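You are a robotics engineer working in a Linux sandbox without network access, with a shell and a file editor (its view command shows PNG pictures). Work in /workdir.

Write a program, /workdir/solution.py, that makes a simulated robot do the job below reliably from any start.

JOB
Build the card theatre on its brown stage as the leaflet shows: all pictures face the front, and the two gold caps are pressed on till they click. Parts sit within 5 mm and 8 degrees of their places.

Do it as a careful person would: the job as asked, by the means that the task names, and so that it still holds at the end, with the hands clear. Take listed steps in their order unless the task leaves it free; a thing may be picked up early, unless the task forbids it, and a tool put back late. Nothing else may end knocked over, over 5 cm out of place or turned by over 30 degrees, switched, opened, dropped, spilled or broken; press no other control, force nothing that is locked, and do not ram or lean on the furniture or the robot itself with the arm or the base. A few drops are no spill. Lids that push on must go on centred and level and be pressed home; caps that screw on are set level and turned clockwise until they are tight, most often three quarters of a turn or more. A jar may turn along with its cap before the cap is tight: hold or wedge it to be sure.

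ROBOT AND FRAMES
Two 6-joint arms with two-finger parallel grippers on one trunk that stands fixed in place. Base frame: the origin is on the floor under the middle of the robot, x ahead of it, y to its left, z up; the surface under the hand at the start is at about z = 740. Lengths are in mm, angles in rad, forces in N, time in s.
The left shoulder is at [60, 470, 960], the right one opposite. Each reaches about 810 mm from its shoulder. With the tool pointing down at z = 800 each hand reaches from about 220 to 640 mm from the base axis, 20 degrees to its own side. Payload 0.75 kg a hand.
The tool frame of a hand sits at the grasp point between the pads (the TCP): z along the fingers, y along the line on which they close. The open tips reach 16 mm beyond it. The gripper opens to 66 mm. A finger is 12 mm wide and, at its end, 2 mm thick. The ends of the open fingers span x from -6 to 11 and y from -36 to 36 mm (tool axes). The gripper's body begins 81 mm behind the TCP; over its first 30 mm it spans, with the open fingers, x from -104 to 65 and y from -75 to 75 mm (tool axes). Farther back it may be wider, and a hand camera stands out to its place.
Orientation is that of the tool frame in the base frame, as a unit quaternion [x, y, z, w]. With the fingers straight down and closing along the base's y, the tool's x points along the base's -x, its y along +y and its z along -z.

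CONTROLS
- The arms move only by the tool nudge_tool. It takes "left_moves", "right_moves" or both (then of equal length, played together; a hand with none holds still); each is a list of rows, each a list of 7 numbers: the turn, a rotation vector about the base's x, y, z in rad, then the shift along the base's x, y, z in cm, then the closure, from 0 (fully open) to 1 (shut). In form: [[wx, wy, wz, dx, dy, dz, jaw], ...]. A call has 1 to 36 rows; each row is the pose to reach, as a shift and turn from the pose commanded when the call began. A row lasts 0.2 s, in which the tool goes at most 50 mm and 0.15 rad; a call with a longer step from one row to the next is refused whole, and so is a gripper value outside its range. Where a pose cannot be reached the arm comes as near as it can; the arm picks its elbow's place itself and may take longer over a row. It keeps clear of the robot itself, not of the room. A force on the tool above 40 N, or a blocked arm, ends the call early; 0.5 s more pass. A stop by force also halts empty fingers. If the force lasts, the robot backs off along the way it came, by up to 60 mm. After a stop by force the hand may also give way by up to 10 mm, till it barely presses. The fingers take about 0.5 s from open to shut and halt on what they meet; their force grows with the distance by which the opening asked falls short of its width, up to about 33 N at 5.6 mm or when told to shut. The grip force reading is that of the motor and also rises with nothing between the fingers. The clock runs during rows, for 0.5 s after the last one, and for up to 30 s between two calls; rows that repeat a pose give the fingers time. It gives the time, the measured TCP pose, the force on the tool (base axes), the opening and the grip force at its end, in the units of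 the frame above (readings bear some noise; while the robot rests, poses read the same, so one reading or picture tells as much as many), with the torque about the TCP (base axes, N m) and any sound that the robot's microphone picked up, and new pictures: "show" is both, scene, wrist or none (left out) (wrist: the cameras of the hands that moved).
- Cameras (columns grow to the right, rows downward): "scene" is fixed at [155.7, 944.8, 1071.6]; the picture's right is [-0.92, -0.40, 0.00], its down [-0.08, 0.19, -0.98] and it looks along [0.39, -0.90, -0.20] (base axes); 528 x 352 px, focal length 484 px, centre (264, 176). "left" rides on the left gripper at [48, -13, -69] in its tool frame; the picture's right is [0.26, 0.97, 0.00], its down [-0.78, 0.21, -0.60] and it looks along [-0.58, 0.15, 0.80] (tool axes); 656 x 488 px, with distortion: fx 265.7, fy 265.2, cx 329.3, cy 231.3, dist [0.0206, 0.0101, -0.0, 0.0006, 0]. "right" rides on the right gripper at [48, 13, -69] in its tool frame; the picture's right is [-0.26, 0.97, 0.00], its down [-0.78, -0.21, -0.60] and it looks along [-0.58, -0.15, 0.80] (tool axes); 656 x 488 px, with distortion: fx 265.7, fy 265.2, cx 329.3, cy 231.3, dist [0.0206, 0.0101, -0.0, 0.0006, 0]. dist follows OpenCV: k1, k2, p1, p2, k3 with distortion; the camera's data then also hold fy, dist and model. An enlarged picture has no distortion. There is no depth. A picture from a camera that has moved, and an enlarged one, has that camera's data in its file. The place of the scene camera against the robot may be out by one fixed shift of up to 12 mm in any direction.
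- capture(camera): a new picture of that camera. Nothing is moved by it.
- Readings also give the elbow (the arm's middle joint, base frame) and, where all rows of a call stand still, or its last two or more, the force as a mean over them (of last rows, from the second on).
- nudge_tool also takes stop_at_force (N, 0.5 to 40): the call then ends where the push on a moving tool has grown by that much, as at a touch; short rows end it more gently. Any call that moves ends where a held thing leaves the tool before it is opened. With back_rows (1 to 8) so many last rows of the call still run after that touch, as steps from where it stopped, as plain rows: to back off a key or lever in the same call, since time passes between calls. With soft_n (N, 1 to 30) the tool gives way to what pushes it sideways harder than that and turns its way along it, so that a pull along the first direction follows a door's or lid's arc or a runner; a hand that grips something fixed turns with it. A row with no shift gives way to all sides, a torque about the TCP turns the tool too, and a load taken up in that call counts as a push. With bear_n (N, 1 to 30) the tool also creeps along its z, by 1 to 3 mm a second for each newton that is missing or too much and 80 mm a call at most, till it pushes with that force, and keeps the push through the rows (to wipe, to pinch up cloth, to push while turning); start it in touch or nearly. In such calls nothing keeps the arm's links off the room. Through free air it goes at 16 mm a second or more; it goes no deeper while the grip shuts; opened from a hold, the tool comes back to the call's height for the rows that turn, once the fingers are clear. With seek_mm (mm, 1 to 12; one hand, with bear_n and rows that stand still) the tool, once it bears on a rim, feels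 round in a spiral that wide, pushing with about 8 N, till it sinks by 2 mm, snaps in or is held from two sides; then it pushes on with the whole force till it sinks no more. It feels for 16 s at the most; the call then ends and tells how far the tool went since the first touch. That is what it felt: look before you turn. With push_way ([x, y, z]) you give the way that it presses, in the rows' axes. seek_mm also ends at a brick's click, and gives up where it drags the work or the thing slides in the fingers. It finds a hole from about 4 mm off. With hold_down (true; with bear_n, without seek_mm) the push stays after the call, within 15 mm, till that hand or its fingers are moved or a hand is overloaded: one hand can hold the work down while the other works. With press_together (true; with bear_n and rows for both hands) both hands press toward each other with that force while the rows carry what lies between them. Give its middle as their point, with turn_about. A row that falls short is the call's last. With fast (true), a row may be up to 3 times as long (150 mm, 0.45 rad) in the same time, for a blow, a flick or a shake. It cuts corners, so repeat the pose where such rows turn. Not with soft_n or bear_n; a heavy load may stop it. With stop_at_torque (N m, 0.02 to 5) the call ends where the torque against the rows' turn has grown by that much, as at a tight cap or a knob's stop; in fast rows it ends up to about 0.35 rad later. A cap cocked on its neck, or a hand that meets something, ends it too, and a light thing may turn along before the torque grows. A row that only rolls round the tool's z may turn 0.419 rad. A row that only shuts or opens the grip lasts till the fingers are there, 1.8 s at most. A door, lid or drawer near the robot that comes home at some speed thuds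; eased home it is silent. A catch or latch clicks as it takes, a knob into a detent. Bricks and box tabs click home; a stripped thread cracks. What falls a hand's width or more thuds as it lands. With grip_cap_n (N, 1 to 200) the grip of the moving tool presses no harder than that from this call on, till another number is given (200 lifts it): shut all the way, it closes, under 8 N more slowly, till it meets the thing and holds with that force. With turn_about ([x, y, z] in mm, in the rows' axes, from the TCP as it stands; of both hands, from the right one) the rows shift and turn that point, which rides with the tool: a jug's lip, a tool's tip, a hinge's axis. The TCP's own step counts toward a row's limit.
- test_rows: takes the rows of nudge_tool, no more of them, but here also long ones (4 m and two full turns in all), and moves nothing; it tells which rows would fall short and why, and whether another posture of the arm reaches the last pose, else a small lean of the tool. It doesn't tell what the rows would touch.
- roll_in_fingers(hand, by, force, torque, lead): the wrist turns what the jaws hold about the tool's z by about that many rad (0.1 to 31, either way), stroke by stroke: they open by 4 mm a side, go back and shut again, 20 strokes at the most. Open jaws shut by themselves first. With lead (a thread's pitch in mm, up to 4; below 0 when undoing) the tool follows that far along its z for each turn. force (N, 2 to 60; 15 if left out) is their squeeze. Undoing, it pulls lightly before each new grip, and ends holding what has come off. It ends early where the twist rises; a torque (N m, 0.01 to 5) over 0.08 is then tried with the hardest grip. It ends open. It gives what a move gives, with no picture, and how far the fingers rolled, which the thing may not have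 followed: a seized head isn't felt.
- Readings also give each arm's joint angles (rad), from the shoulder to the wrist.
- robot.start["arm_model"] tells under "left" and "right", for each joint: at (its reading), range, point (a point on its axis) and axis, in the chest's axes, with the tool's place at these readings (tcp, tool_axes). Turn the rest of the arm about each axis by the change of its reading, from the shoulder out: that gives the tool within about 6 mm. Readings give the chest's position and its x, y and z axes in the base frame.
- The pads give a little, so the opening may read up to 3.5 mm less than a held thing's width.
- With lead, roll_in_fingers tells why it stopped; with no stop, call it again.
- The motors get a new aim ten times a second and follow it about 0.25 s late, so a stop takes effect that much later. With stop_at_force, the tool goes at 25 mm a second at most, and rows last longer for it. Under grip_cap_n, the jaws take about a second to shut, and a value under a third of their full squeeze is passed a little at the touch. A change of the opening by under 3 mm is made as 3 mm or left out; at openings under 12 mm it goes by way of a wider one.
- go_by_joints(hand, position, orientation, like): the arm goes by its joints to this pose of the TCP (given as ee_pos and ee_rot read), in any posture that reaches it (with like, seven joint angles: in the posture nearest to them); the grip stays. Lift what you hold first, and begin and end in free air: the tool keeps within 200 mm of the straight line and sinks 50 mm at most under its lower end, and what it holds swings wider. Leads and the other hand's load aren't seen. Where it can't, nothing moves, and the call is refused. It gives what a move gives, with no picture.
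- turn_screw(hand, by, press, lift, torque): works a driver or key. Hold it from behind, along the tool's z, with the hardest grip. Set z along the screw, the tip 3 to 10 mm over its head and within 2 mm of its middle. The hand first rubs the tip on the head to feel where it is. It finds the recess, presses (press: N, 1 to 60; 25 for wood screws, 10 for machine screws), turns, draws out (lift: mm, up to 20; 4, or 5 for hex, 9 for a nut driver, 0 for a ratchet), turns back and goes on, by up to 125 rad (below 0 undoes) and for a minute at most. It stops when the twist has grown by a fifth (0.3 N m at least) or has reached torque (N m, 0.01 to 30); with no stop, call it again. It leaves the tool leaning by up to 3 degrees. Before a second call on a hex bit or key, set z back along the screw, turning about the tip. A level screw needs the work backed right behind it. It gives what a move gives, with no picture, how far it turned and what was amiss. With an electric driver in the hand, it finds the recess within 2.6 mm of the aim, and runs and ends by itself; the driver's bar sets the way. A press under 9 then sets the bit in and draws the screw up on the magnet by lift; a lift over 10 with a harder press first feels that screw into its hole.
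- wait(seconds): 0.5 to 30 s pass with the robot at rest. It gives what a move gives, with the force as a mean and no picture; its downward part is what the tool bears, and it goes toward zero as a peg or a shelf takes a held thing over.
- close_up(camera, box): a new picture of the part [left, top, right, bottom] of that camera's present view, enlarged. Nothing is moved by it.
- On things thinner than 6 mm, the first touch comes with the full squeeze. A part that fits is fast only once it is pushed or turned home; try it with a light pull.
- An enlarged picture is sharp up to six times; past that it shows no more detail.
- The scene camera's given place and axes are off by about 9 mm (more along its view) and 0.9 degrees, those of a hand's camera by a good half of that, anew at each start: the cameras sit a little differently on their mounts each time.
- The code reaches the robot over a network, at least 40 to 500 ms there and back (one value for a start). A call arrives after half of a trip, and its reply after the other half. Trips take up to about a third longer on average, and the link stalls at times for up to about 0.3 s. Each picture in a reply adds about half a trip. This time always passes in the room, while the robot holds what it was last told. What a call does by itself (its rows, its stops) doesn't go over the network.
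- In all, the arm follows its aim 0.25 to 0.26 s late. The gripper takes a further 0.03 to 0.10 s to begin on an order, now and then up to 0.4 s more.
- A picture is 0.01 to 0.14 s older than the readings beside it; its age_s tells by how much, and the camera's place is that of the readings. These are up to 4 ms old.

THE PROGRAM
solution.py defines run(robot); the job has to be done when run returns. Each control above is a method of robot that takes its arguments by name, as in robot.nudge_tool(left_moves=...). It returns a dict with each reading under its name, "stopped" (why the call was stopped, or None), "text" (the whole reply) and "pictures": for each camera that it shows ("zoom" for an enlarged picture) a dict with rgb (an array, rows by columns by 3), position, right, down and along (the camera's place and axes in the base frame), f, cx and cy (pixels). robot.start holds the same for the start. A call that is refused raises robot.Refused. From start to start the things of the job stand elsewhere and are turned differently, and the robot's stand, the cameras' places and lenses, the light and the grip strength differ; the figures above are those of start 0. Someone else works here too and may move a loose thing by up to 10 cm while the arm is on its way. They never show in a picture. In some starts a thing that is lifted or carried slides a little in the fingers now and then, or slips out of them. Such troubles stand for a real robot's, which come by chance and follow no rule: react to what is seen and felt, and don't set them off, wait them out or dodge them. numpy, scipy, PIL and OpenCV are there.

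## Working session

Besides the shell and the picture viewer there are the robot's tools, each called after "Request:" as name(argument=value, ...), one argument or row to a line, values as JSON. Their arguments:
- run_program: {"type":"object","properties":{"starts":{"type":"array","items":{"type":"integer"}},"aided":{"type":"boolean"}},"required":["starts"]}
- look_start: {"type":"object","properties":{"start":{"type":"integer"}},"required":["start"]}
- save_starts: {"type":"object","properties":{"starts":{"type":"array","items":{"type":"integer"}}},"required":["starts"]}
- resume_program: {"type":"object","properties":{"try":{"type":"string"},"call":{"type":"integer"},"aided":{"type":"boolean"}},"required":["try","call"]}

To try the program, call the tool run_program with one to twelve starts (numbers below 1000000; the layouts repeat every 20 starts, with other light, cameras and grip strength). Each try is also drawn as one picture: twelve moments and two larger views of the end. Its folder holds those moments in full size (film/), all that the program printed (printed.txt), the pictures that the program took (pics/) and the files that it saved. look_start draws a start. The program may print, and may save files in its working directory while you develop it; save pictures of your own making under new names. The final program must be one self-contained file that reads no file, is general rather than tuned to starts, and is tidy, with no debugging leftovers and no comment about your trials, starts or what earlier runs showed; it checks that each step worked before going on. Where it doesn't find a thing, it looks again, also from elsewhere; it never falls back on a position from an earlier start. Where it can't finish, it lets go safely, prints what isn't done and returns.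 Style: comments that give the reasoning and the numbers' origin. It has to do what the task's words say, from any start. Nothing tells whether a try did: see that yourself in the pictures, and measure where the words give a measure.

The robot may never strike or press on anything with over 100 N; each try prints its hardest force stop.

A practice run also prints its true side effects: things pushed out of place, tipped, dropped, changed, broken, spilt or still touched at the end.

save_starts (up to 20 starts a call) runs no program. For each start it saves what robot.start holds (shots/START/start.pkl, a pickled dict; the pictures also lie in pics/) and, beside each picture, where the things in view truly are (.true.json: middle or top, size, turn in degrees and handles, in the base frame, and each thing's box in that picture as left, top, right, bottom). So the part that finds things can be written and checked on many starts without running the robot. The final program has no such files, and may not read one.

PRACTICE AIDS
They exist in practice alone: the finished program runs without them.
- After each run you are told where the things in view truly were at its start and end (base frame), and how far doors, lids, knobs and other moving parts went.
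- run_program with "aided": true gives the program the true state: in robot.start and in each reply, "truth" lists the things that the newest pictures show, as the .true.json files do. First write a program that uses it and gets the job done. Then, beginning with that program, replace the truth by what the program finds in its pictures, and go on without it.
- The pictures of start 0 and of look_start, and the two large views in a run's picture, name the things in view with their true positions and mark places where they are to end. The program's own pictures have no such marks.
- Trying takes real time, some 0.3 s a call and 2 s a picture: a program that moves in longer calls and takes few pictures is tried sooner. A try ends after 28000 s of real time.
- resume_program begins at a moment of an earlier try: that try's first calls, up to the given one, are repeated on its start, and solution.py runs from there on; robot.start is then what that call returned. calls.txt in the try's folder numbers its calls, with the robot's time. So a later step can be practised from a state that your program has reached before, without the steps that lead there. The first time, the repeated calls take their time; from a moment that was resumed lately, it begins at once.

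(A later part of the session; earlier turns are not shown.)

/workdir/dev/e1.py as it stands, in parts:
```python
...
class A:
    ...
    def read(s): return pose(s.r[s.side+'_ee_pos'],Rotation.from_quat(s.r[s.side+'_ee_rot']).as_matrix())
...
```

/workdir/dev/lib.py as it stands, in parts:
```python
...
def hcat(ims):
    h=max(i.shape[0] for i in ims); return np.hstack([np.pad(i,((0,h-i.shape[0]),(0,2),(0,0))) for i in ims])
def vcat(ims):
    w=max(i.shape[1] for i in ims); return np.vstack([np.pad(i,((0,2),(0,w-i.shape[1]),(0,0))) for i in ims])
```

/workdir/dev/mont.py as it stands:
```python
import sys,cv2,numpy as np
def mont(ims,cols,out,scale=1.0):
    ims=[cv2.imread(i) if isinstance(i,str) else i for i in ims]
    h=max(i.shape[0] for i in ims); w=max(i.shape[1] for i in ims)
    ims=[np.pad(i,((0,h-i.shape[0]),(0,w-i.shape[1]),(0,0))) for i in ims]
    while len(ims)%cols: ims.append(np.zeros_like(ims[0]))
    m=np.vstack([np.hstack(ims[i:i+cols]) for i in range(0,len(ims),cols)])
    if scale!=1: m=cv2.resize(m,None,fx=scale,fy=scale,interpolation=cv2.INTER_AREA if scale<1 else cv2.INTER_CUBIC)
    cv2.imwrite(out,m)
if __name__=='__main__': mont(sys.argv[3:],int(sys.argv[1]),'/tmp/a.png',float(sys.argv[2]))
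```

```bash
cd /workdir; cat dev/build.sh; cat src/40_arm.py src/45_hand.py
```

```text
#!/bin/bash
# dev/build.sh [extra.py ...]: src modules + extra files -> solution.py
cd /workdir && cat src/*.py "$@" > solution.py && python3 -m py_compile solution.py && rm -rf __pycache__ && wc -l solution.py

# ----------------------------------------------------------------------------------------------
# One arm, in the terms of its own readings
# ----------------------------------------------------------------------------------------------

class Setback(Exception):
    """A step didn't work out."""


class Arm:
    """Moves an arm so that its reading, not just its command, gets where it should.

    A joint follows its command only once that is ahead by more than its friction allows: command minus
    reading stays within `sag` plus or minus `play`. Both are learnt from the moves and added to the commands.
    """
    # The straight arm's wrist is 605.8 mm from the shoulder; a row beyond that would end its call.
    LONGEST = 604.5

    def __init__(self, robot, side):
        self.robot, self.side = robot, side
        self.sign = 1 if side == "left" else -1
        self.signs = np.array([-self.sign, 1, 1, -self.sign, 1, -self.sign])
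        model = robot.start["arm_model"][side]
        self.shoulder = np.round(robot.start["chest position"]) + model["point"][1]
        self.sag = np.array([0, -0.022, -0.010, 0, -0.002, 0])
        self.play = np.array([0.0052, 0.015, 0.008, 0.0023, 0.003, 0.0045])
        self.jaw, self.aim, self.aim_known = 0.0, None, False
        self.note(robot.start)

    def note(self, reply):
        """Take in a reading. The angles come in steps of 1.5 mrad, so they are refined with the tool's pose."""
        self.reply, self.gap = reply, reply[self.side + "_finger_gap"]
        q = np.array(reply[self.side + "_joint angles"])[[0, 1, 3, 4, 5, 6]] * self.signs
        read = pose(reply[self.side + "_ee_pos"], Rotation.from_quat(reply[self.side + "_ee_rot"]).as_matrix())
        T, noise = forward(self.shoulder, q), np.array([0.1] * 3 + [0.001] * 3)
        J = np.array([step_between(T, forward(self.shoulder, q + 1e-5 * e)) / noise / 1e-5 for e in np.eye(6)])
        self.q = q + np.linalg.solve(J @ J.T + np.eye(6) / 0.0006 ** 2, J @ (step_between(T, read) / noise))
        self.pose = forward(self.shoulder, self.q)

    def within_reach(self, T):
        wrist = T[:3, 3] - WRIST_TO_TCP * T[:3, 2] - self.shoulder
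        return shifted(T, -unit(wrist) * max(np.linalg.norm(wrist) - self.LONGEST, 0))

    def set_aim(self):
        """Rows count from the commanded pose, which no reading tells; a move by the joints sets it."""
        self.aim = self.within_reach(forward(self.shoulder, self.q + self.sag))
        self.note(self.robot.go_by_joints(hand=self.side, position=self.aim[:3, 3].tolist(),
                                          orientation=Rotation.from_matrix(self.aim[:3, :3]).as_quat().tolist(),
                                          like=list(self.reply[self.side + "_joint angles"])))
        self.aim_known = True

    def send(self, aims, **options):
        """Command these poses, one row each. Returns whether they all ran."""
        for first in range(0, len(aims), 36):
            some = [self.within_reach(T) for T in aims[first:first + 36]]
            steps = [step_between(self.aim, T) for T in some]
            rows = [np.r_[s[3:], s[:3] / 10, self.jaw].tolist() for s in steps]
            self.note(self.robot.nudge_tool(**{self.side + "_moves": rows}, **options))
            self.aim = some[-1]
            if self.reply["stopped"] or "bear_n" in options:
                self.aim, self.aim_known = self.pose, False
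                return False
        return True

    def aim_for(self, goal, q, aim):
        """The command that takes the joints from the angles q, under the command aim, to the angles goal."""
        ahead = np.clip(inverse(self.shoulder, aim) - q - self.sag, -self.play, self.play)
        share = np.clip(np.abs(goal - q) / 0.0007 - 0.3, 0, 1)
        return forward(self.shoulder, goal + self.sag + share * np.sign(goal - q) * self.play + (1 - share) * ahead)

    def follow(self, poses, **options):
        """Make the reading pass through these poses, one row each."""
        aims, q, before = [self.aim], self.q, self.q
        for T in poses:
            before, q = q, inverse(self.shoulder, T)
            aims += line_to(aims[-1], self.aim_for(q, before, aims[-1]), 48, 0.145)
        start = self.q
        done = self.send(aims[1:], **options)
        if done:
            self.learn_sag(np.where((q - before) * (self.q - start) > 0, self.q - start, 0))
        return done

    def learn_sag(self, turned):
        lag = inverse(self.shoulder, self.aim) - self.q
        sure = 0.7 * np.clip(np.abs(turned) / 0.003 - 0.3, 0, 1)
        self.sag += sure * (lag - np.sign(turned) * self.play - self.sag)
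        self.sag = np.clip(self.sag, lag - self.play, lag + self.play)

    def nudge(self, point, shift):
        """Shift a point of the tool by a few mm. A commanded turn comes in jerks, so the command only shifts."""
        def outcome(offset):
            wanted = inverse(self.shoulder, shifted(self.aim, offset)) - self.sag
            return np.clip(self.q, wanted - self.play, wanted + self.play)

        goal, offset, best = apply(self.pose, point) + shift, np.array(shift, float), (np.inf, None)
        for _ in range(80):
            miss = goal - apply(forward(self.shoulder, outcome(offset)), point)
            if np.linalg.norm(miss) < best[0]:
                best = np.linalg.norm(miss), offset
            if best[0] < 0.1:
                break
            offset = offset + 0.5 * miss
        start = self.q
        done = self.send(line_to(self.aim, shifted(self.aim, best[1]), 4, 1))
        if done:
            self.learn_sag(self.q - start)
        return done


def line_to(A, B, mm, rad):
    """Poses from A (left out) straight to B, at most so far apart."""
    step = step_between(A, B)
    n = int(max(np.linalg.norm(step[:3]) / mm, np.linalg.norm(step[3:]) / rad)) + 1
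    return [moved(A, step * k / n) for k in range(1, n + 1)]

# ----------------------------------------------------------------------------------------------
# The hands, in the kit's frame
# ----------------------------------------------------------------------------------------------

class Calibration:
    """A Kalman filter, fed by every picture, for what ties the readings to the kit's frame.

    The state: a step of the kit's pose, then for each arm the errors of its six joint readings and a step of
    its tool. The wrist's readings are out by some degrees, the other joints' by about half a degree.
    """
    ARM = [0.009] * 3 + [0.035] * 3 + [1.0] * 3 + [0.006] * 3
    # What such a model leaves unexplained from one posture to the next.
    REST = np.array([0.5] * 3 + [0.002] * 3)

    def __init__(self):
        self.kit, self.state = pose((500, 0, MAT_HEIGHT)), np.zeros(30)
        self.covariance = np.diag(np.array([30, 30, 6, 0.003, 0.003, 0.08] + 2 * self.ARM) ** 2)

    def kit_pose(self):
        return moved(self.kit, self.state[:6])


class Hand(Arm):
    """An arm with its fingers and camera. load: the part that it holds; grip: that part's pose in the tool frame."""
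    # Up to this distance between shoulder and wrist the arm can still be steered finely.
    STRETCH = 597.0

    def __init__(self, robot, side, calibration):
        super().__init__(robot, side)
        self.calibration, self.own = calibration, slice(6, 18) if side == "left" else slice(18, 30)
        picture = robot.start["pictures"][side]
        u, _, v = np.linalg.svd(np.array([picture["right"], picture["down"], picture["along"]]).T)
        self.mount = inv(self.pose) @ pose(picture["position"], u @ v)
        self.rest, self.rest_at = np.zeros(6), np.zeros(3)
        self.load = self.grip = None

    def true_pose(self, state):
        own = state[self.own]
        return (inv(moved(self.calibration.kit, state[:6])) @ forward(self.shoulder, self.q + own[:6])
                @ moved(np.eye(4), own[6:]))

    def rest_near(self, T):
        """What the last picture showed beyond the model; it holds only near where it was taken."""
        return self.rest * np.exp(-(np.linalg.norm(T[:3, 3] - self.rest_at) / 80) ** 2)

    @property
    def tool(self):
        T = self.true_pose(self.calibration.state)
        return moved(T, self.rest_near(T))

    def in_base(self, T):
        return self.calibration.kit_pose() @ T @ inv(moved(np.eye(4), self.calibration.state[self.own][6:]))

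    def joints_for(self, T):
        return inverse(self.shoulder, self.in_base(moved(T, -self.rest_near(T)))) - self.calibration.state[self.own][:6]

    def to_wrist(self, T):
        """From the shoulder to the wrist, for one tool pose or many."""
        return T[..., :3, 3] - WRIST_TO_TCP * T[..., :3, 2] - apply(inv(self.calibration.kit_pose()), self.shoulder)

    def stretch(self, T):
        return np.linalg.norm(self.to_wrist(T), axis=-1)

    def drawn_in(self, T):
        return shifted(T, -unit(self.to_wrist(T) * [1, 1, 0]) * max(self.stretch(T) - self.STRETCH - 2, 0))

    def at_ease(self, T):
        """Whether a pose is well inside the joints' ranges and away from the straight wrist."""
        q = self.joints_for(T)
        return (self.stretch(T) < self.STRETCH + 4 and np.linalg.norm(self.to_wrist(T)[:2]) > 150 and q[1] < 1.2
                and abs(q[3]) < 2.4 and 0.2 < q[4] < 2.12 and abs(q[5]) < 2.9)

    def move(self, poses, **options):
        if not self.follow([forward(self.shoulder, self.joints_for(T)) for T in poses], **options):
            raise Setback(f"the {self.side} arm was stopped: {self.reply['stopped']}")

    def go_straight(self, T, mm=6):
        self.move(line_to(self.tool, T, mm, mm / 150))

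    def shift_point(self, point, goal):
        """Bring a point of the tool's frame to a place a few mm away."""
        if not self.nudge(point, self.calibration.kit_pose()[:3, :3] @ (goal - apply(self.tool, point))):
            raise Setback(f"the {self.side} arm was stopped: {self.reply['stopped']}")

    def open_to(self, gap):
        self.jaw = 1 - gap / OPENING
        self.send([self.aim])

    def rest_a_moment(self):
        self.note(self.robot.wait(seconds=0.5))

    def body(self, gap):
        """Balls (x, y, z, radius) that cover the hand, in the tool's frame."""
        fingers = [(*np.mean([finger_corner(s, gap, n, outside, back) for n in near], 0), 0.05 * back)
                   for s in (-1, 1) for back in (0, 4, 8, 14, 21, 30, 40, 50) for outside in (0, 1)
                   for near in ([0], [1], [0, 1])]
        knuckles = [(x, s * (gap / 2 + 13), z, 14) for s in (-1, 1) for x in (-11, 11) for z in (-44, -60)]
        rail = [(x, y, -86, 19) for x in (-6, 6) for y in range(-60, 61, 15)]
        camera = [(50, -13 * self.sign, -78, 17), (30, -13 * self.sign, -82, 10)]
        housing = [(x, y, z, 27) for x, z in ((-85, -112), (-62, -124)) for y in (-5, 5)]
        wrist = [(-6, 0, z, 35) for z in range(-200, -119, 20)]
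        return np.array(fingers + knuckles + rail + camera + housing + wrist)

    def balls(self, T=None, body=None):
        """The hand and forearm in the kit's frame."""
        T, body = self.tool if T is None else T, self.body(self.gap) if body is None else body
        elbow, wrist, _ = arm_points(self.shoulder, inverse(self.shoulder, self.in_base(T)))
        forearm = apply(inv(self.calibration.kit_pose()), np.linspace(wrist, elbow, 9))
        return np.r_[np.c_[apply(T, body[:, :3]), body[:, 3]], np.c_[forearm, np.full(9, 38)]]


def gap_between(a, b):
    return (cdist(a[:, :3], b[:, :3]) - a[:, 3:] - b[:, 3]).min()


def behind_balls(eye, points, balls):
    way, far = unit(points - eye), np.linalg.norm(points - eye, axis=1)
    centres = balls[:, :3] - eye
    along = way @ centres.T
    near_ray = (centres ** 2).sum(1) - along ** 2 < (balls[:, 3] + np.clip(3 + 2 * balls[:, 3], 0, 6)) ** 2
    return (near_ray & (along > 0) & (along < far[:, None] + 3)).any(1)
```

```bash
cd /workdir && cat src/50_scene.py; cat dev/dbg.py dev/e5.py dev/lib.py
```

```text
# ----------------------------------------------------------------------------------------------
# The scene: where everything is, what is in the way, and how to look at it
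# ----------------------------------------------------------------------------------------------

class Scene:
    # Space to keep out of, as blocks: the leaflet behind the board and whatever stands beside it.
    AROUND = [(215, 600, -260, 260, 290), (-400, 600, 440, 900, 75), (-400, 600, -900, -440, 75)]
    # The deck that carries the arms, in the base frame.
    DECK = (-400, 190, -700, 700, 835)

    def __init__(self, robot):
        self.robot, self.parts, self.rng = robot, leaflet(), np.random.default_rng(0)
        self.calibration = Calibration()
        self.hands = [Hand(robot, side, self.calibration) for side in ("left", "right")]
        self.surveyed = False

    def other(self, hand):
        return self.hands[hand is self.hands[0]]

    def whereabouts(self, but=None):
        """The parts that have been found, with their present poses."""
        held = {hand.load: hand.tool @ hand.grip for hand in self.hands if hand.load}
        return [(part, held.get(part, part.pose)) for part in self.parts if part.pose is not None and part is not but]

    # ---- room to move

    def clearance(self, balls, but=None):
        def to_blocks(points, blocks):
            b = np.array(blocks, float)[:, None]
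            beyond = np.maximum(np.maximum(b[..., 0:4:2] - points[:, :2], points[:, :2] - b[..., 1:4:2]), 0)
            return np.sqrt((beyond ** 2).sum(2) + np.maximum(points[:, 2] - b[..., 4], 0) ** 2).min(0)

        unseen = [] if self.surveyed else [(*rack[:4], WALL_HEIGHT + 5) for rack in RACKS]
        points = balls[:, :3]
        room = np.minimum(to_blocks(points, BLOCKS + self.AROUND + unseen), points[:, 2])
        room = np.minimum(room, to_blocks(apply(self.calibration.kit_pose(), points), [self.DECK]))
        least = (room - balls[:, 3]).min()
        for part, T in self.whereabouts(but):
            least = min(least, (part.distance(apply(inv(T), points)) - balls[:, 3]).min())
        return least

    def travel(self, hand, goal, margin=14):
        """Go to a pose by the shortest of some detours, upward and toward the robot, that has room all along."""
        start, other = hand.tool, self.other(hand).balls()
        body = hand.body(max(hand.gap, OPENING * (1 - hand.jaw)))
        if hand.load:
            body = np.r_[body, np.c_[apply(hand.grip, hand.load.points), np.ones(len(hand.load.points))]]

        def room(T):
            balls = hand.balls(T, body)
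            return min(self.clearance(balls, hand.load), gap_between(balls, other) - 15) if hand.at_ease(T) else -99

        ends, best = [(start[:3, 3], room(start)), (goal[:3, 3], room(goal))], (-margin / 2, None, None)
        top = max(start[2, 3], goal[2, 3])
        detours = [(up, back) for up in (0, 20, 45, 75, 110, 150) for back in (0, 40, 100, 180)]
        for detour in [None] + sorted(detours, key=lambda d: d[0] + 0.6 * d[1]):
            corners = [start, goal]
            if detour:
                corners[1:1] = [shifted(T, (top + detour[0] - T[2, 3]) * EZ) for T in corners]
                middle = moved(corners[1], step_between(corners[1], corners[2]) / 2)
                corners.insert(2, shifted(middle, -detour[1] * EX))
            path = [hand.drawn_in(T) for A, B in zip(corners, corners[1:]) for T in line_to(A, B, 9, 0.04)]
            rooms, spare = [], 0
            for T in path:
                rooms.append(room(T))
                # Near the ends there can be no more room than the ends have.
                need = min([margin] + [r - 1.5 + 0.2 * np.linalg.norm(T[:3, 3] - p) for p, r in ends])
                spare = min(spare, rooms[-1] - need)
                if spare <= best[0]:
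                    break
            if spare > best[0]:
                best = spare, path, rooms
            if spare == 0:
                break
        _, path, rooms = best
        if path is None:
            raise Setback(f"the {hand.side} hand has no free way")
        # The arm cuts corners by about one row's length, so rows are short where room is scarce.
        rows, i = [], -1
        while i < len(path) - 1:
            i = min(i + int(np.clip(min(rooms[max(i - 1, 0):i + 6]) / 11, 1, 3)), len(path) - 1)
            rows.append(path[i])
        hand.move(rows)

    # ---- looking

    def hidden(self, hand, eye, points, but=None, other=None):
        """Which points this hand's camera can't see from the eye."""
        hidden = behind_blocks(eye, points) | behind_balls(eye, points, self.other(hand).balls() if other is None else other)
        for part, T in self.whereabouts(but):
            hidden |= part.hides(apply(inv(T), eye), apply(inv(T), points))
        return hidden

    def picture(self, hand, points=None):
        """A new picture, enlarged to these points if given."""
        if points is None:
            view = hand.view = View(self.robot.capture(camera=hand.side)["pictures"][hand.side])
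        else:
            at, size = hand.view.project(apply(inv(hand.tool @ hand.mount), points)), hand.view.size
            half = size * np.clip(((np.ptp(at, axis=0) + 40) / size).max(), 0.25, 0.8) / 2
            middle = np.clip((at.min(0) + at.max(0)) / 2, half, size - half)
            box = np.r_[middle - half, middle + half].astype(int).tolist()
            view = View(self.robot.close_up(camera=hand.side, box=box)["pictures"]["zoom"])
        view.mask_fingers(hand.mount, hand.gap)
        view.place, view.hand = hand.tool @ hand.mount, hand
        return view

    def look(self, hand, points=None):
        hand.rest_a_moment()
        view = self.picture(hand, points)
        self.locate(hand, view)
        return view

    def locate(self, hand, view, start=None):
        """Find the camera's pose from the kit's edges, and learn from it. Returns whether that worked."""
        c = self.calibration
        guess = inv(hand.true_pose(c.state) @ hand.mount)
        H = np.array([step_between(guess, inv(hand.true_pose(c.state + 1e-5 * e) @ hand.mount)) / 1e-5
                      for e in np.eye(len(c.state))]).T
        rest = H[:, hand.own][:, 6:] * c.REST
        expected = H @ c.covariance @ H.T + rest @ rest.T
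        firmness = np.linalg.inv(expected)
        start = inv(view.place) if start is None else start
        edges = KIT_EDGES.pick(view.shows(view.project(apply(start, KIT_EDGES.point)), -60))
        sights = [(view, np.eye(4), edges.pick(~self.hidden(hand, inv(start)[:3, 3], edges.point)))]
        fit = Fit(sights, guess, firmness, (6, 3, 1.5), start)
        for _ in range(12):
            if fit.share > 0.7 or fit.expected < 60:
                break
            start = moved(guess, np.linalg.cholesky(expected) @ self.rng.standard_normal(6))
            fit = max(fit, Fit(sights, guess, firmness, (12, 6, 3, 1.5), start), key=lambda f: f.found * f.share)
        step = step_between(guess, fit.pose)
        if fit.share < 0.55 or fit.found < 60 or step @ firmness @ step > 100:
            return False
        gain = c.covariance @ H.T @ firmness
        c.state = c.state + gain @ step
        c.covariance = c.covariance - gain @ (expected - np.linalg.inv(fit.firmness)) @ gain.T
        view.place, model = inv(fit.pose), hand.true_pose(c.state)
        hand.rest, hand.rest_at = step_between(model, view.place @ inv(hand.mount)), model[:3, 3]
        return True

    def sights(self, part, T, views):
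        """The part's edges that each view can show, if it is at about this pose."""
        sights = []
        for view in views:
            eye = view.place[:3, 3]
            edges = part.edges(apply(inv(T), eye))
            sights.append((view, view.place, edges.pick(~self.hidden(view.hand, eye, apply(T, edges.point), part))))
        return sights

    @staticmethod
    def facing(hand, target, azimuth, elevation, distance):
        """The tool pose whose camera has a target in the free part of its picture, just beside the fingers' ends."""
        sight = rot_z(azimuth) @ rot_y(elevation) @ EX
        R = rot_z(azimuth) @ rot_y(elevation + 17 * DEG - 90 * DEG) @ FINGERS_DOWN
        return pose(target - distance * sight - R @ hand.mount[:3, 3], R)

    def free_for(self, hand, T, others):
        balls = hand.balls(T, hand.body(OPENING))
        return (hand.at_ease(T) and hand.stretch(T) < hand.STRETCH - 10 and self.clearance(balls) > 18
                and all(gap_between(balls, other) > 40 for other in others))

    def viewpoint(self, hand, part, T, others):
        """From where this hand sees most of a part at the pose T, while the other one is at others[0]."""
        front = np.arctan2(T[1, 0], T[0, 0]) if isinstance(part, Card) else 0
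        best = (0, None)
        for azimuth in -hand.sign * np.arange(0, 76, 15) * DEG:
            for elevation in np.array([22, 32, 42, 54]) * DEG:
                for distance in (170, 210, 260, 320, 390):
                    tool = self.facing(hand, apply(T, part.middle), azimuth, elevation, distance)
                    if distance < 2.3 * part.radius or not self.free_for(hand, tool, others):
                        continue
                    eye = apply(tool, hand.mount[:3, 3])
                    seen = 1 - self.hidden(hand, eye, apply(T, part.points), part, others[0]).mean()
                    # From about 35 degrees aside, a card's shift and its lean both show.
                    worth = seen * np.cos(abs(azimuth - front) - 35 * DEG) * np.cos(elevation - 30 * DEG) / (distance + 150)
                    best = max(best, (worth, tool), key=lambda b: b[0])
                    break
        if best[1] is None:
            raise Setback(f"there is no view of the {part.name}")
        return best[1]

    # ---- finding things

    def find_kit(self):
        """Look over the table from high up with both hands, and calibrate their cameras on the way."""
        for hand in self.hands:
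            hand.set_aim()
        for ahead, turn in ((15, 30), (28, 15), (5, 45), (20, 0)):
            for hand in sorted(self.hands, key=lambda h: h.sign * h.pose[1, 3]):
                T = pose((310, 190 * hand.sign, 1070), rot_z(-hand.sign * turn * DEG) @ rot_y(-ahead * DEG) @ FINGERS_DOWN)
                hand.follow(line_to(hand.pose, T, 35, 0.12))
            if all([self.first_look(hand) for hand in self.hands]):
                return
        raise Setback("the theatre's board isn't to be seen")

    def first_look(self, hand):
        hand.rest_a_moment()
        picture = self.robot.capture(camera=hand.side)["pictures"][hand.side]
        mount, share = find_mount(picture, hand.gap, hand.mount)
        if share < 0.75:
            return False
        hand.mount, c = mount, self.calibration
        view = hand.view = View(picture)
        view.mask_fingers(mount, hand.gap)
        view.place = hand.tool @ mount
        first, to_camera = not c.state.any(), inv(hand.pose @ mount)
        rough = [inv(view.place)]
        if first:
            places = np.array([to_camera @ pose((x, y, MAT_HEIGHT), rot_z(a * DEG)) for x in range(330, 720, 15)
                               for y in range(-270, 271, 15) for a in (-20, -10, 0, 10, 20)])
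            score = likeness(view, colour_features(cv2.GaussianBlur(view.rgb, (0, 0), 4)), places)
            rough = places[np.argsort(-score)[:12:4]]
        for kit in rough:
            kit = match_colours(view, kit, np.array([20, 20, 8, 0.06, 0.06, 0.06]), self.rng)
            if first:
                seen = inv(to_camera) @ kit
                c.kit = pose((*seen[:2, 3], MAT_HEIGHT), rot_z(np.arctan2(seen[1, 0], seen[0, 0])))
            if self.locate(hand, view, kit):
                return True
        return False

    def find_cards(self):
        """Look at each rack, from more sides while cards are missing, and search along its rows."""
        for azimuth, elevation, distance in ((30, 42, 330), (0, 50, 300), (50, 55, 280), (-25, 45, 320), (20, 65, 260)):
            for hand, rack in zip(self.hands, RACKS):
                T = self.facing(hand, np.array([-15, np.mean(rack[2:4]), 45]), hand.sign * azimuth * DEG,
                                elevation * DEG, distance)
                missing = [p for p in self.parts if isinstance(p, Card) and p.pose is None]
                if missing and self.free_for(hand, T, [self.other(hand).balls()]):
                    self.travel(hand, T)
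                    view = self.look(hand)
                    for card in missing:
                        self.search_rack(card, rack, view)
        self.surveyed = True

    def search_rack(self, card, rack, view):
        floor = RACK_TOP - SLOT_DEPTH
        taken = [(T[0, 3], T[1, 3], part.foot) for part, T in self.whereabouts()]
        spots = [(x, y, floor) for x in RACK_ROWS for y in np.arange(rack[2] + card.foot, rack[3] - card.foot, 1.5)
                 if not any(abs(x - a) < 20 and abs(y - b) < card.foot + foot for a, b, foot in taken)]
        if not spots:
            return
        # A card has about 2 degrees of play in its slot.
        places = np.array([pose(spot, rot_y(lean * DEG)) for spot in spots for lean in (-1.7, 0, 1.7)])
        edges = card.front.pick(card.front.point[:, 2] > SLOT_DEPTH + 2)
        score = evidence(view, edges, places, lambda points: np.zeros(len(points), bool), 1.6)
        fit = self.fit_standing(card, places[score.argmax()], [view])
        if score.max() > 0.35 and fit.share > 0.6 and fit.found > 25:
            card.pose = fit.pose

    def fit_standing(self, card, T, views):
        firmness = firmness_about(T, T @ pose(6 * EZ), (0.3, 2, 0.3), (0.3, 1.5, 0.3))
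        return Fit(self.sights(card, T, views), T, firmness, (4, 2, 1.5))

    def search_caps(self, view):
        """Poses of the loose caps that a view shows: gold spots that have a cap's outline."""
        x, y = np.meshgrid(np.arange(-260, 200, 2.0), np.arange(-260, 260, 2.0))
        ground = np.where(np.abs(x) < BOARD_DEPTH / 2, 0, -BOARD_THICKNESS)
        for x0, x1, y0, y1, top in BLOCKS:
            ground = np.where((x > x0) & (x < x1) & (y > y0) & (y < y1), top, ground)
        points = np.stack([x, y, ground + Cap.middle[2]], -1)
        at = view.pixels(points)
        r, g, b = np.moveaxis(view.sample(at), -1, 0)
        gold = np.clip((g - b) / (g + 20) - 0.3, 0, 0.3) * (r > g) * view.shows(at)
        score = ndimage.gaussian_filter(gold, 2.2) - ndimage.gaussian_filter(gold, 7)
        peaks = np.argwhere((score == ndimage.maximum_filter(score, 9)) & (score > 0.04))
        found = []
        for i, j in sorted(peaks, key=lambda p: -score[tuple(p)])[:10]:
            if not any(part.hides(apply(inv(T), view.place[:3, 3]), apply(inv(T), points[i, j][None]))[0]
                       for part, T in self.whereabouts() if isinstance(part, Card) or part.built):
                fit = self.fit_cap(pose(points[i, j] - Cap.middle), [view])
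                if fit.share > 0.65 and fit.found > 10:
                    found.append(fit.pose)
        return found

    def fit_cap(self, T, views):
        firmness = firmness_about(T, T, (4, 4, 0.2), (0.2, 0.2, 0.01))
        sights = [(view, view.place, self.parts[0].edges(apply(inv(T), view.place[:3, 3]))) for view in views]
        return Fit(sights, T, firmness, (6, 3, 2))

# ---- dev hooks
import pickle, time, os, traceback
np.set_printoptions(precision=1,suppress=True,linewidth=200)
_LAST=[]; _N=[0]
_fit0=Fit.__init__
def _fit(self,*a,**k): _fit0(self,*a,**k); _LAST.append(self); del _LAST[:-20]
Fit.__init__=_fit
def S6(s): return s*[1,1,1,1/DEG,1/DEG,1/DEG]
def overlay(fit,name):
    ims=[]
    for s,cam in fit.searches:
        view=s.view; sc=2
        im=cv2.resize(view.rgb[:,:,::-1].astype(np.uint8),None,fx=sc,fy=sc,interpolation=cv2.INTER_CUBIC)
        at=view.project(apply(inv(cam)@fit.pose,s.edges.point))
        for p,h in zip(at,s.hit): cv2.circle(im,tuple((((np.clip(p,-99,2000)+.5)*sc-.5)*16).astype(int)),20,(255,255,0) if h else (255,0,255),-1,cv2.LINE_AA,4)
        ims.append(cv2.resize(im[::-1,::-1],(984,732),interpolation=cv2.INTER_AREA))
    if ims:
        os.makedirs('ov',exist_ok=True); _N[0]+=1; cv2.imwrite(f'ov/{_N[0]:03d}_{name.replace(" ","_")}.jpg',np.hstack(ims)); return _N[0]
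_loc0=Scene.locate
def _loc(self,hand,view,start=None):
    before=hand.tool; n=len(_LAST); del _LAST[:]; ok=_loc0(self,hand,view,start); f=max(_LAST,key=lambda f:f.found*f.share)
    print('    loc',hand.side[0],'OK' if ok else 'FAIL',f'f{view.f[0]:.0f} n{len(_LAST)} {f.found} {f.share:.2f}',S6(step_between(before,hand.tool)),'' if ok and f.share>.7 else overlay(f,'loc'))
    return ok
Scene.locate=_loc
_ev0=evidence
_EV=[0]
def evidence(*a): s=_ev0(*a); _EV[0]=s.max(); return s
_sr0=Scene.search_rack
def _sr(self,card,rack,view):
    del _LAST[:]; _sr0(self,card,rack,view)
    if _LAST: f=_LAST[-1]; print('    rack',card.name,'FOUND' if card.pose is not None else 'no',f'{_EV[0]:.2f} {f.found} {f.share:.2f}',f.pose[:3,3],rotvec(f.pose[:3,:3])/DEG)
Scene.search_rack=_sr
_send0=Arm.send
def _send(self,aims,**o):
    ok=_send0(self,aims,**o)
    extra=[l for l in self.reply['text'].split('\n') if not l.startswith(('t:','left_','right_','chest','left joints','right joints'))]
    if extra or self.reply['stopped']: print('    !!',self.side,self.reply['t'],self.reply['stopped'],extra)
    return ok
Arm.send=_send
def run(robot):
    t=time.process_time(); sc=Scene(robot); sc.find_kit(); print(sc.calibration.kit_pose()[:3,3],time.process_time()-t)
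    sc.find_cards(); print([p.name for p in sc.parts if p.pose is None],sc.calibration.kit_pose()[:3,3],time.process_time()-t)
    for h in sc.hands:
        sc.travel(h,sc.facing(h,np.array([-110,h.sign*70,0]),-h.sign*20*DEG,68*DEG,240)); v=sc.look(h); del _LAST[:]
        print([T[:3,3] for T in sc.search_caps(v)],[(f.pose[:3,3],f.found,f.share) for f in _LAST])
        for p in ([-60,h.sign*35,14],_LAST[0].pose[:3,3]+[0,0,9]): 
            v=sc.picture(h,np.array([p])); pickle.dump((v.rgb.astype(np.uint8),v.f,v.centre,v.place,p),open(f'z{h.side}{p[2]:.0f}.pkl','wb'))
        sc.travel(h,pose((-150,h.sign*300,230),FINGERS_DOWN))
import glob,json,pickle,os,sys,time
sys.path.insert(0,'/workdir/dev')
for _f in sorted(glob.glob('/workdir/src/*.py')): exec(compile(open(_f).read(),_f,'exec'))
from mont import mont
np.set_printoptions(precision=2,suppress=True,linewidth=200)
LAY=[(550,85),(450,-115),(600,-65),(600,35),(600,35),(500,-115),(500,-15),(450,-65),(500,-15),(400,-65),(500,85),(550,-65),(600,35),(500,-15),(500,85),(550,35),(550,-15),(450,35),(450,35),(400,-115)]
def loadpic(f):
    j=json.load(open(f.replace('.png','.json'))); j['rgb']=cv2.imread(f)[:,:,::-1].copy(); return j
def campose(p):
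    u,_,v=np.linalg.svd(np.array([p['right'],p['down'],p['along']]).T); return pose(p['position'],u@v)
def kitpose(s): return pose((*LAY[s%20],756))
def drawfit(fit,view,sc=2,im=None):
    if im is None: im=cv2.resize(view.rgb[:,:,::-1].astype(np.uint8),None,fx=sc,fy=sc,interpolation=cv2.INTER_CUBIC)
    for s,cam in fit.searches:
        if s.view is not view: continue
        at=view.project(apply(inv(cam)@fit.pose,s.edges.point))
        for p,h in zip(at,s.hit): cv2.circle(im,tuple((((p+.5)*sc-.5)*16).astype(int)),18,(0,170,0) if h else (255,0,255),-1,cv2.LINE_AA,4)
    return im
def zooms_after(f):
    d=os.path.dirname(f); n=int(os.path.basename(f)[:3]); out=[]
    while os.path.exists(f'{d}/{n+1:03d}_zoom.png'): n+=1; out.append(f'{d}/{n:03d}_zoom.png')
    return out
def darkmask(v):
    m=(cv2.GaussianBlur(v.rgb,(0,0),2).max(2)<75)&(np.ptp(cv2.GaussianBlur(v.rgb,(0,0),2),axis=2)<22)
    m=cv2.morphologyEx(m.astype(np.uint8),cv2.MORPH_OPEN,np.ones((9,9),np.uint8)); v.blind=cv2.dilate(m,np.ones((15,15),np.uint8))
def fitviews(views,kit,reaches=(4,2,1)):
    for _ in range(2):
        eye=inv(kit)[:3,3]; E=KIT_EDGES.pick(~behind_blocks(eye,KIT_EDGES.point))
        fit=Fit([(v,np.eye(4),E) for v in views],kit,np.diag([1e-3]*3+[10.]*3),reaches); kit=fit.pose
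    for v in views: v.place=inv(kit)
    return fit
def rectify(views,T,u0,u1,v0,v1,sc=8,grid=True,x=-1):
    """card frame: y left, z up; image columns run along -y (u = -y)"""
    U,V=np.meshgrid(np.arange(u0,u1,1/sc),np.arange(v1,v0,-1/sc)); pts=apply(T,np.stack([x+0*U,-U,V],-1)); im=np.zeros(U.shape+(3,),np.float32)
    for v in views:
        px=v.pixels(pts); m=((px>0)&(px<v.size-1)).all(-1); im[m]=v.sample(px)[m]
    im=im[:,:,::-1].astype(np.uint8).copy()
    if grid:
        for u in range(int(np.ceil(u0/5))*5,int(u1),5):
            for w in range(int(np.ceil(v0/5))*5,int(v1),5):
                cv2.circle(im,(round((u-u0)*sc),round((v1-w)*sc)),2 if u%10==0 and w%10==0 else 1,(255,0,0),-1)
            if u%10==0: cv2.putText(im,str(u),(round((u-u0)*sc)-10,12),0,.45,(0,0,0),1)
        for w in range(0,int(v1),10): cv2.putText(im,str(w),(0,round((v1-w)*sc)+4),0,.45,(0,0,0),1)
    return im
def hcat(ims):
    h=max(i.shape[0] for i in ims); return np.hstack([np.pad(i,((0,h-i.shape[0]),(0,2),(0,0))) for i in ims])
def vcat(ims):
    w=max(i.shape[1] for i in ims); return np.vstack([np.pad(i,((0,2),(0,w-i.shape[1]),(0,0))) for i in ims])
```

View /workdir/start0/pics/000_scene.png

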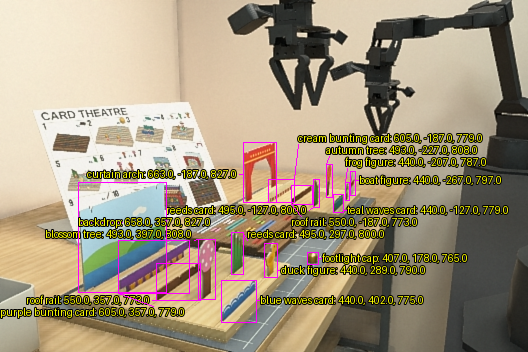

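```bash
cd /workdir && ls shots/0 shots/0/pics; python3 - <<'E'
import json,glob
for f in sorted(glob.glob('shots/0/pics/*.true.json'))[:3]:
    j=json.load(open(f))
    if 'scene' in f:
        for t in (j if isinstance(j,list) else j.get('things',j)): print(t)
E
head -c 7000 runs/018_start29/printed.txt; ls runs/018_start29 runs/018_start29/pics
```

```text
shots/0:
pics
start.pkl

shots/0/pics:
000_left.json
000_left.png
000_left.true.json
000_right.json
000_right.png
000_right.true.json
000_scene.json
000_scene.png
000_scene.true.json
{'name': 'blue waves card', 'centre': [440.0, 402.0, 775.0], 'size': [100.0, 2.0, 30.0], 'yaw': -90.0, 'tilt': 0, 'foot_top_z': [760.0, 790.0], 'box': [221, 280, 256, 322]}
{'name': 'teal waves card', 'centre': [440.0, -127.0, 779.0], 'size': [80.0, 2.0, 38.0], 'yaw': -90.0, 'tilt': 0, 'foot_top_z': [760.0, 798.0], 'box': [333, 194, 343, 212]}
{'name': 'duck figure', 'centre': [440.0, 289.0, 790.0], 'size': [49.0, 2.0, 61.0], 'yaw': -90.0, 'tilt': 0, 'foot_top_z': [760.0, 821.0], 'box': [264, 243, 277, 277]}
{'name': 'frog figure', 'centre': [440.0, -207.0, 787.0], 'size': [29.0, 2.0, 55.0], 'yaw': -90.0, 'tilt': 0, 'foot_top_z': [760.0, 815.0], 'box': [345, 182, 349, 200]}
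{'name': 'boat figure', 'centre': [440.0, -267.0, 797.0], 'size': [48.0, 2.0, 74.0], 'yaw': -90.0, 'tilt': 0, 'foot_top_z': [760.0, 834.0], 'box': [350, 171, 355, 195]}
{'name': 'reeds card', 'centre': [495.0, 297.0, 800.0], 'size': [34.0, 2.0, 80.0], 'yaw': -90.0, 'tilt': 0, 'foot_top_z': [760.0, 840.0], 'box': [231, 232, 243, 274]}
{'name': 'reeds card', 'centre': [495.0, -127.0, 800.0], 'size': [34.0, 2.0, 80.0], 'yaw': -90.0, 'tilt': 0, 'foot_top_z': [760.0, 840.0], 'box': [313, 179, 319, 207]}
{'name': 'blossom tree', 'centre': [493.0, 397.0, 808.0], 'size': [42.0, 2.0, 95.0], 'yaw': -90.0, 'tilt': 2, 'foot_top_z': [760.0, 855.0], 'box': [198, 239, 215, 299]}
{'name': 'autumn tree', 'centre': [493.0, -227.0, 808.0], 'size': [42.0, 2.0, 95.0], 'yaw': -90.0, 'tilt': 2, 'foot_top_z': [760.0, 855.0], 'box': [326, 164, 332, 197]}
{'name': 'backdrop', 'centre': [658.0, 357.0, 827.0], 'size': [200.0, 2.0, 135.0], 'yaw': -90.0, 'tilt': 1, 'foot_top_z': [760.0, 895.0], 'box': [78, 182, 166, 292]}
{'name': 'curtain arch', 'centre': [663.0, -187.0, 827.0], 'size': [200.0, 2.0, 135.0], 'yaw': -90.0, 'tilt': 2, 'foot_top_z': [760.0, 895.0], 'box': [243, 142, 276, 202]}
{'name': 'roof rail', 'centre': [550.0, 357.0, 773.0], 'size': [156.0, 2.0, 27.0], 'yaw': -90.0, 'tilt': 0, 'foot_top_z': [760.0, 787.0], 'box': [156, 263, 200, 300]}
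{'name': 'roof rail', 'centre': [550.0, -187.0, 773.0], 'size': [156.0, 2.0, 27.0], 'yaw': -90.0, 'tilt': 0, 'foot_top_z': [760.0, 787.0], 'box': [291, 185, 312, 204]}
{'name': 'purple bunting card', 'centre': [605.0, 357.0, 779.0], 'size': [180.0, 2.0, 38.0], 'yaw': -90.0, 'tilt': 0, 'foot_top_z': [760.0, 798.0], 'box': [118, 240, 189, 293]}
{'name': 'cream bunting card', 'centre': [605.0, -187.0, 779.0], 'size': [180.0, 2.0, 38.0], 'yaw': -90.0, 'tilt': 0, 'foot_top_z': [760.0, 798.0], 'box': [268, 179, 294, 202]}
{'name': 'footlight cap', 'centre': [407.0, 178.0, 765.0], 'size': [18.0, 18.0, 18.0], 'yaw': -80.0, 'tilt': 0, 'foot_top_z': [756.0, 774.0], 'box': [307, 252, 318, 264]}
    loc l OK f266 n1 815 0.86 [  0.5 -38.2  -1.8   4.2  -2.1  -1.2] 
    loc r OK f266 n1 1226 0.87 [15.9  9.7  4.7 -2.3  0.3  1.8] 
[398.8 -63.6 748.1] 4.904613753
    loc l OK f266 n1 380 0.70 [ 0.9  2.2 -3.  -0.  -0.4  0.2] 
    rack blue waves no 0.21 70 0.79 [-110.1  317.9    3.9] [0.  0.1 0. ]
    rack teal waves no 0.18 33 0.42 [-109.9  304.3    4. ] [ 0.  -2.5 -0.1]
    rack boat no 0.17 15 0.19 [ 55.  171.4   4. ] [ 0.   2.1 -0. ]
    rack frog no 0.18 21 0.25 [-55.  214.8   4. ] [-0.   1.4 -0. ]
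    rack duck FOUND 0.53 59 0.91 [-110.1  207.     3.9] [ 0.  -0.1  0.1]
    rack left reeds FOUND 0.38 153 0.87 [-55.1 212.1   4.1] [-0.  -0.2  0.1]
    rack right reeds no 0.04 4 0.07 [110.  189.5   4. ] [ 0.  -1.7  0. ]
    rack autumn tree no 0.21 48 0.38 [-55. 312.   4.] [-0.  -2.1  0.1]
    rack blossom tree FOUND 0.82 119 0.93 [-55.  312.2   4. ] [-0.  -2.1  0.1]
    rack backdrop FOUND 0.47 218 0.99 [109.8 273.3   4.2] [ 0.2 -0.3  0.1]
    rack arch no 0.01 27 0.07 [  0.  291.5   4. ] [ 0.1 -2.  -0.1]
    rack right rail FOUND 0.78 54 0.98 [  0.  272.1   4.1] [-0.1  2.8  0.1]
    rack left rail no 0.09 6 0.09 [ 55. 263.   4.] [-0. -2. -0.]
    rack purple bunting FOUND 0.66 155 1.00 [ 55.1 272.4   4.2] [ 0.1 -0.8 -0. ]
    rack cream bunting no 0.07 55 0.33 [-109.9  296.3    4.1] [ 0.   0.  -0.1]
    loc r OK f266 n13 395 0.64 [ 1.   2.7 -2.2  0.3  0.1  0.7] 1
    rack blue waves no 0.15 11 0.15 [ 110.  -274.5    4. ] [-0.1 -2.   0. ]
    rack teal waves no 0.29 62 0.90 [-110.1 -212.     4. ] [0.  0.4 0. ]
    rack boat FOUND 0.36 54 0.89 [-110.1 -351.     4.1] [-0.  -0.2  0. ]
    rack frog FOUND 0.51 63 0.82 [-110.  -291.6    4. ] [-0.  -0.1  0. ]
    rack right reeds no 0.30 146 0.86 [ -55.  -211.5    4.1] [ 0.1  0.  -0. ]
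    rack autumn tree FOUND 0.62 122 0.94 [ -54.9 -311.4    4. ] [ 0.  -2.1  0.1]
    rack arch FOUND 0.45 239 0.93 [ 110.  -271.1    3.7] [0.1 2.2 0.2]
    rack left rail FOUND 0.87 60 0.97 [   0.  -271.3    4.1] [ 0.   2.3 -0. ]
    rack cream bunting no 0.24 126 0.83 [  55.  -271.3    4. ] [-0.  -1.8  0.1]
    loc l OK f266 n1 875 0.91 [-1.   0.3 -1.3 -0.  -0.  -0. ] 
    rack blue waves no 0.19 97 0.97 [-110.2  317.4    4. ] [0.  0.2 0. ]
    rack teal waves no 0.25 44 0.54 [-110.   307.4    4. ] [-0.  -2.1  0. ]
    rack right reeds no 0.02 0 0.00 [110. 174.   4.] [0.  1.7 0. ]
    rack cream bunting no 0.16 69 0.42 [-110.   296.2    4.1] [-0.   0.8  0.1]
    loc r OK f266 n1 972 0.91 [-0.2 -0.1  0.6 -0.1  0.1 -0. ] 
    rack blue waves no 0.05 9 0.10 [  55.  -208.7    3.9] [ 0.1 -2.4 -0. ]
    rack teal waves no 0.18 16 0.89 [-110.  -211.9    4. ] [-0.   0.2 -0. ]
    rack right reeds FOUND 0.35 143 0.87 [ -55.  -211.7    4.1] [-0.1  0.5  0. ]
    rack cream bunting no 0.30 106 0.72 [  54.9 -272.1    4.1] [-0.1 -0.7  0.1]
    loc l OK f266 n1 304 0.85 [-0.3 -0.4  0.1 -0.  -0.2 -0.1] 
    rack blue waves no 0.12 20 0.29 [-110.  300.    4.] [ 0.   0.8 -0.1]
    rack teal waves no 0.11 37 0.58 [-110.   305.2    4. ] [-0.   3.3  0.1]
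    rack cream bunting no 0.11 0 0.00 [-110.  304.    4.] [0. 0. 0.]
    loc r OK f266 n13 240 0.60 [ 1.3  1.  -0.8 -0.2 -0.1  0.1] 2
    rack blue waves no 0.07 17 0.33 [-110.  -230.5    4. ] [ 0.   0.3 -0.1]
    rack teal waves no 0.07 22 0.61 [-110.1 -211.7    4. ] [-0.   3.9  0. ]
    rack cream bunting no 0.25 116 0.69 [  54.9 -271.7    4. ] [ 0.  -1.1  0. ]
    loc l OK f266 n1 611 0.85 [-0.9 -0.2 -2.2  0.1 -0.2 -0. ] 
    rack blue waves no 0.25 96 0.98 [-110.1  316.8    4. ] [-0.   0.2 -0.1]
    rack teal waves no 0.25 40 0.48 [-110.   328.8    4. ] [ 0.  -2.4 -0. ]
    rack cream bunting no 0.14 48 0.30 [-109.8  309.1    4.1] [-0.  -0.1  0.1]
    loc l OK f266 n1 470 0.78 [-0.4 -0.2  0.7 -0.1 -0.2  0. ] 
    rack blue waves no 0.11 19 0.30 [-110.   278.9    4. ] [ 0.  -0.2 -0. ]
    rack teal waves no 0.12 38 0.57 [-110.   286.2    4. ] [ 0.   3.1 -0. ]
    rack cream bunting no 0.08 0 0.00 [-110.   293.5    4. ] [0. 0. 0.]
    loc r OK f266 n1 537 0.77 [ 0.  -0.   0.7 -0.2  0.   0.1] 
    rack blue waves no 0.05 22 0.25 [  55.  -243.1    3.9] [-0.  -2.6  0. ]
    rack teal waves no 0.03 4 0.05 [  55. -198.    4.] [ 0.   1.3 -0. ]
    rack cream bunting no 0.22 135 0.81 [  55.1 -272.     4. ] [-0.1 -0.3  0.1]
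['right cap', 'left cap', 'blue waves', 'teal waves', 'cream bunting'] [394.9 -64.9 750.2] 9.653666144999999
    loc l OK f266 n1 1215 0.91 [ 2.7 -0.2  0.2 -0.2  0.2  0. ] 
[array([-129.9,   27.6,   -0. ]), array([-124.8,  -83.1,    0. ])] [(array([ 2.9, 26.5, 18.8]), 16, 0.5517241379310345), (array([-129.9,   27.6,   -0. ]), 34, 0.85), (array([-124.8,  -83.1,    0. ]), 21, 0.9545454545454546), (array([ 59.5, -49.1,  18.8]), 14, 0.5185185185185185)]
    loc r OK f266 n1 1134 0.85 [ 0.8 -0.1  0.7  0.2 -0.  -0.1] 
[array([-129.7,   27.1,   -0. ]), array([-124.9,  -83.5,   -0. ])] [(array([-129.7,   27.1,   -0. ]), 37, 1.0), (array([-124.9,  -83.5,   -0. ]), 35, 0.9722222222222222), (array([ 3.3, 19.1, 18.8]), 12, 0.41379310344827586), (array([ 58.2, -60.9,  18.8]), 11, 0.36666666666666664), (array([  3.1, -31.7,  18.8]), 8, 0.27586206896551724)]
runs/018_start29:
calls.txt
film
film.png
ov
pics
printed.txt
solution.py
zleft14.pkl
zleft28.pkl
zright14.pkl
zright9.pkl

runs/018_start29/pics:
000_left.json
000_left.png
000_right.json
000_right.png
000_scene.json
000_scene.png
007_left.json
007_left.png
009_right.json
009_right.png
014_left.json
014_left.png
017_right.json
017_right.png
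021_left.json
021_left.png
024_right.json
024_right.png
028_left.json
028_left.png
031_right.json
031_right.png
035_left.json
035_left.png
039_left.json
039_left.png
042_right.json
042_right.png
046_left.json
046_left.png
047_zoom.json
047_zoom.png
048_zoom.json
048_zoom.png
053_right.json
053_right.png
054_zoom.json
054_zoom.png
055_zoom.json
055_zoom.png
```

```bash
cd /workdir && rm -f /tmp/a.png && python3 - <<'E'
exec(open('dev/lib.py').read())
ims=[]
for f in sorted(glob.glob('runs/018_start29/z*.pkl')):
    rgb,f_,c,place,p=pickle.load(open(f,'rb')); print(f,rgb.shape,f_,c,place[:3,3],p)
    ims.append(rgb[::-1,::-1,::-1].copy())
cv2.imwrite('/tmp/a.png',vcat([hcat(ims[:2]),hcat(ims[2:])]))
E
```

```text
runs/018_start29/zleft14.pkl (489, 656, 3) [1065.8 1065.8] [551.7 389.1] [-191.03   99.88  219.39] [-60, 35, 14]
runs/018_start29/zleft28.pkl (489, 656, 3) [1065. 1065.] [539.7 153. ] [-191.03   99.88  219.39] [ 2.88 26.49 27.81]
runs/018_start29/zright14.pkl (489, 656, 3) [1065. 1065.] [141.7 377.2] [-193.1  -100.39  219.12] [-60, -35, 14]
runs/018_start29/zright9.pkl (489, 656, 3) [1070.9 1070.9] [-240.6  663.4] [-193.1  -100.39  219.12] [-129.75   27.11    8.98]
```

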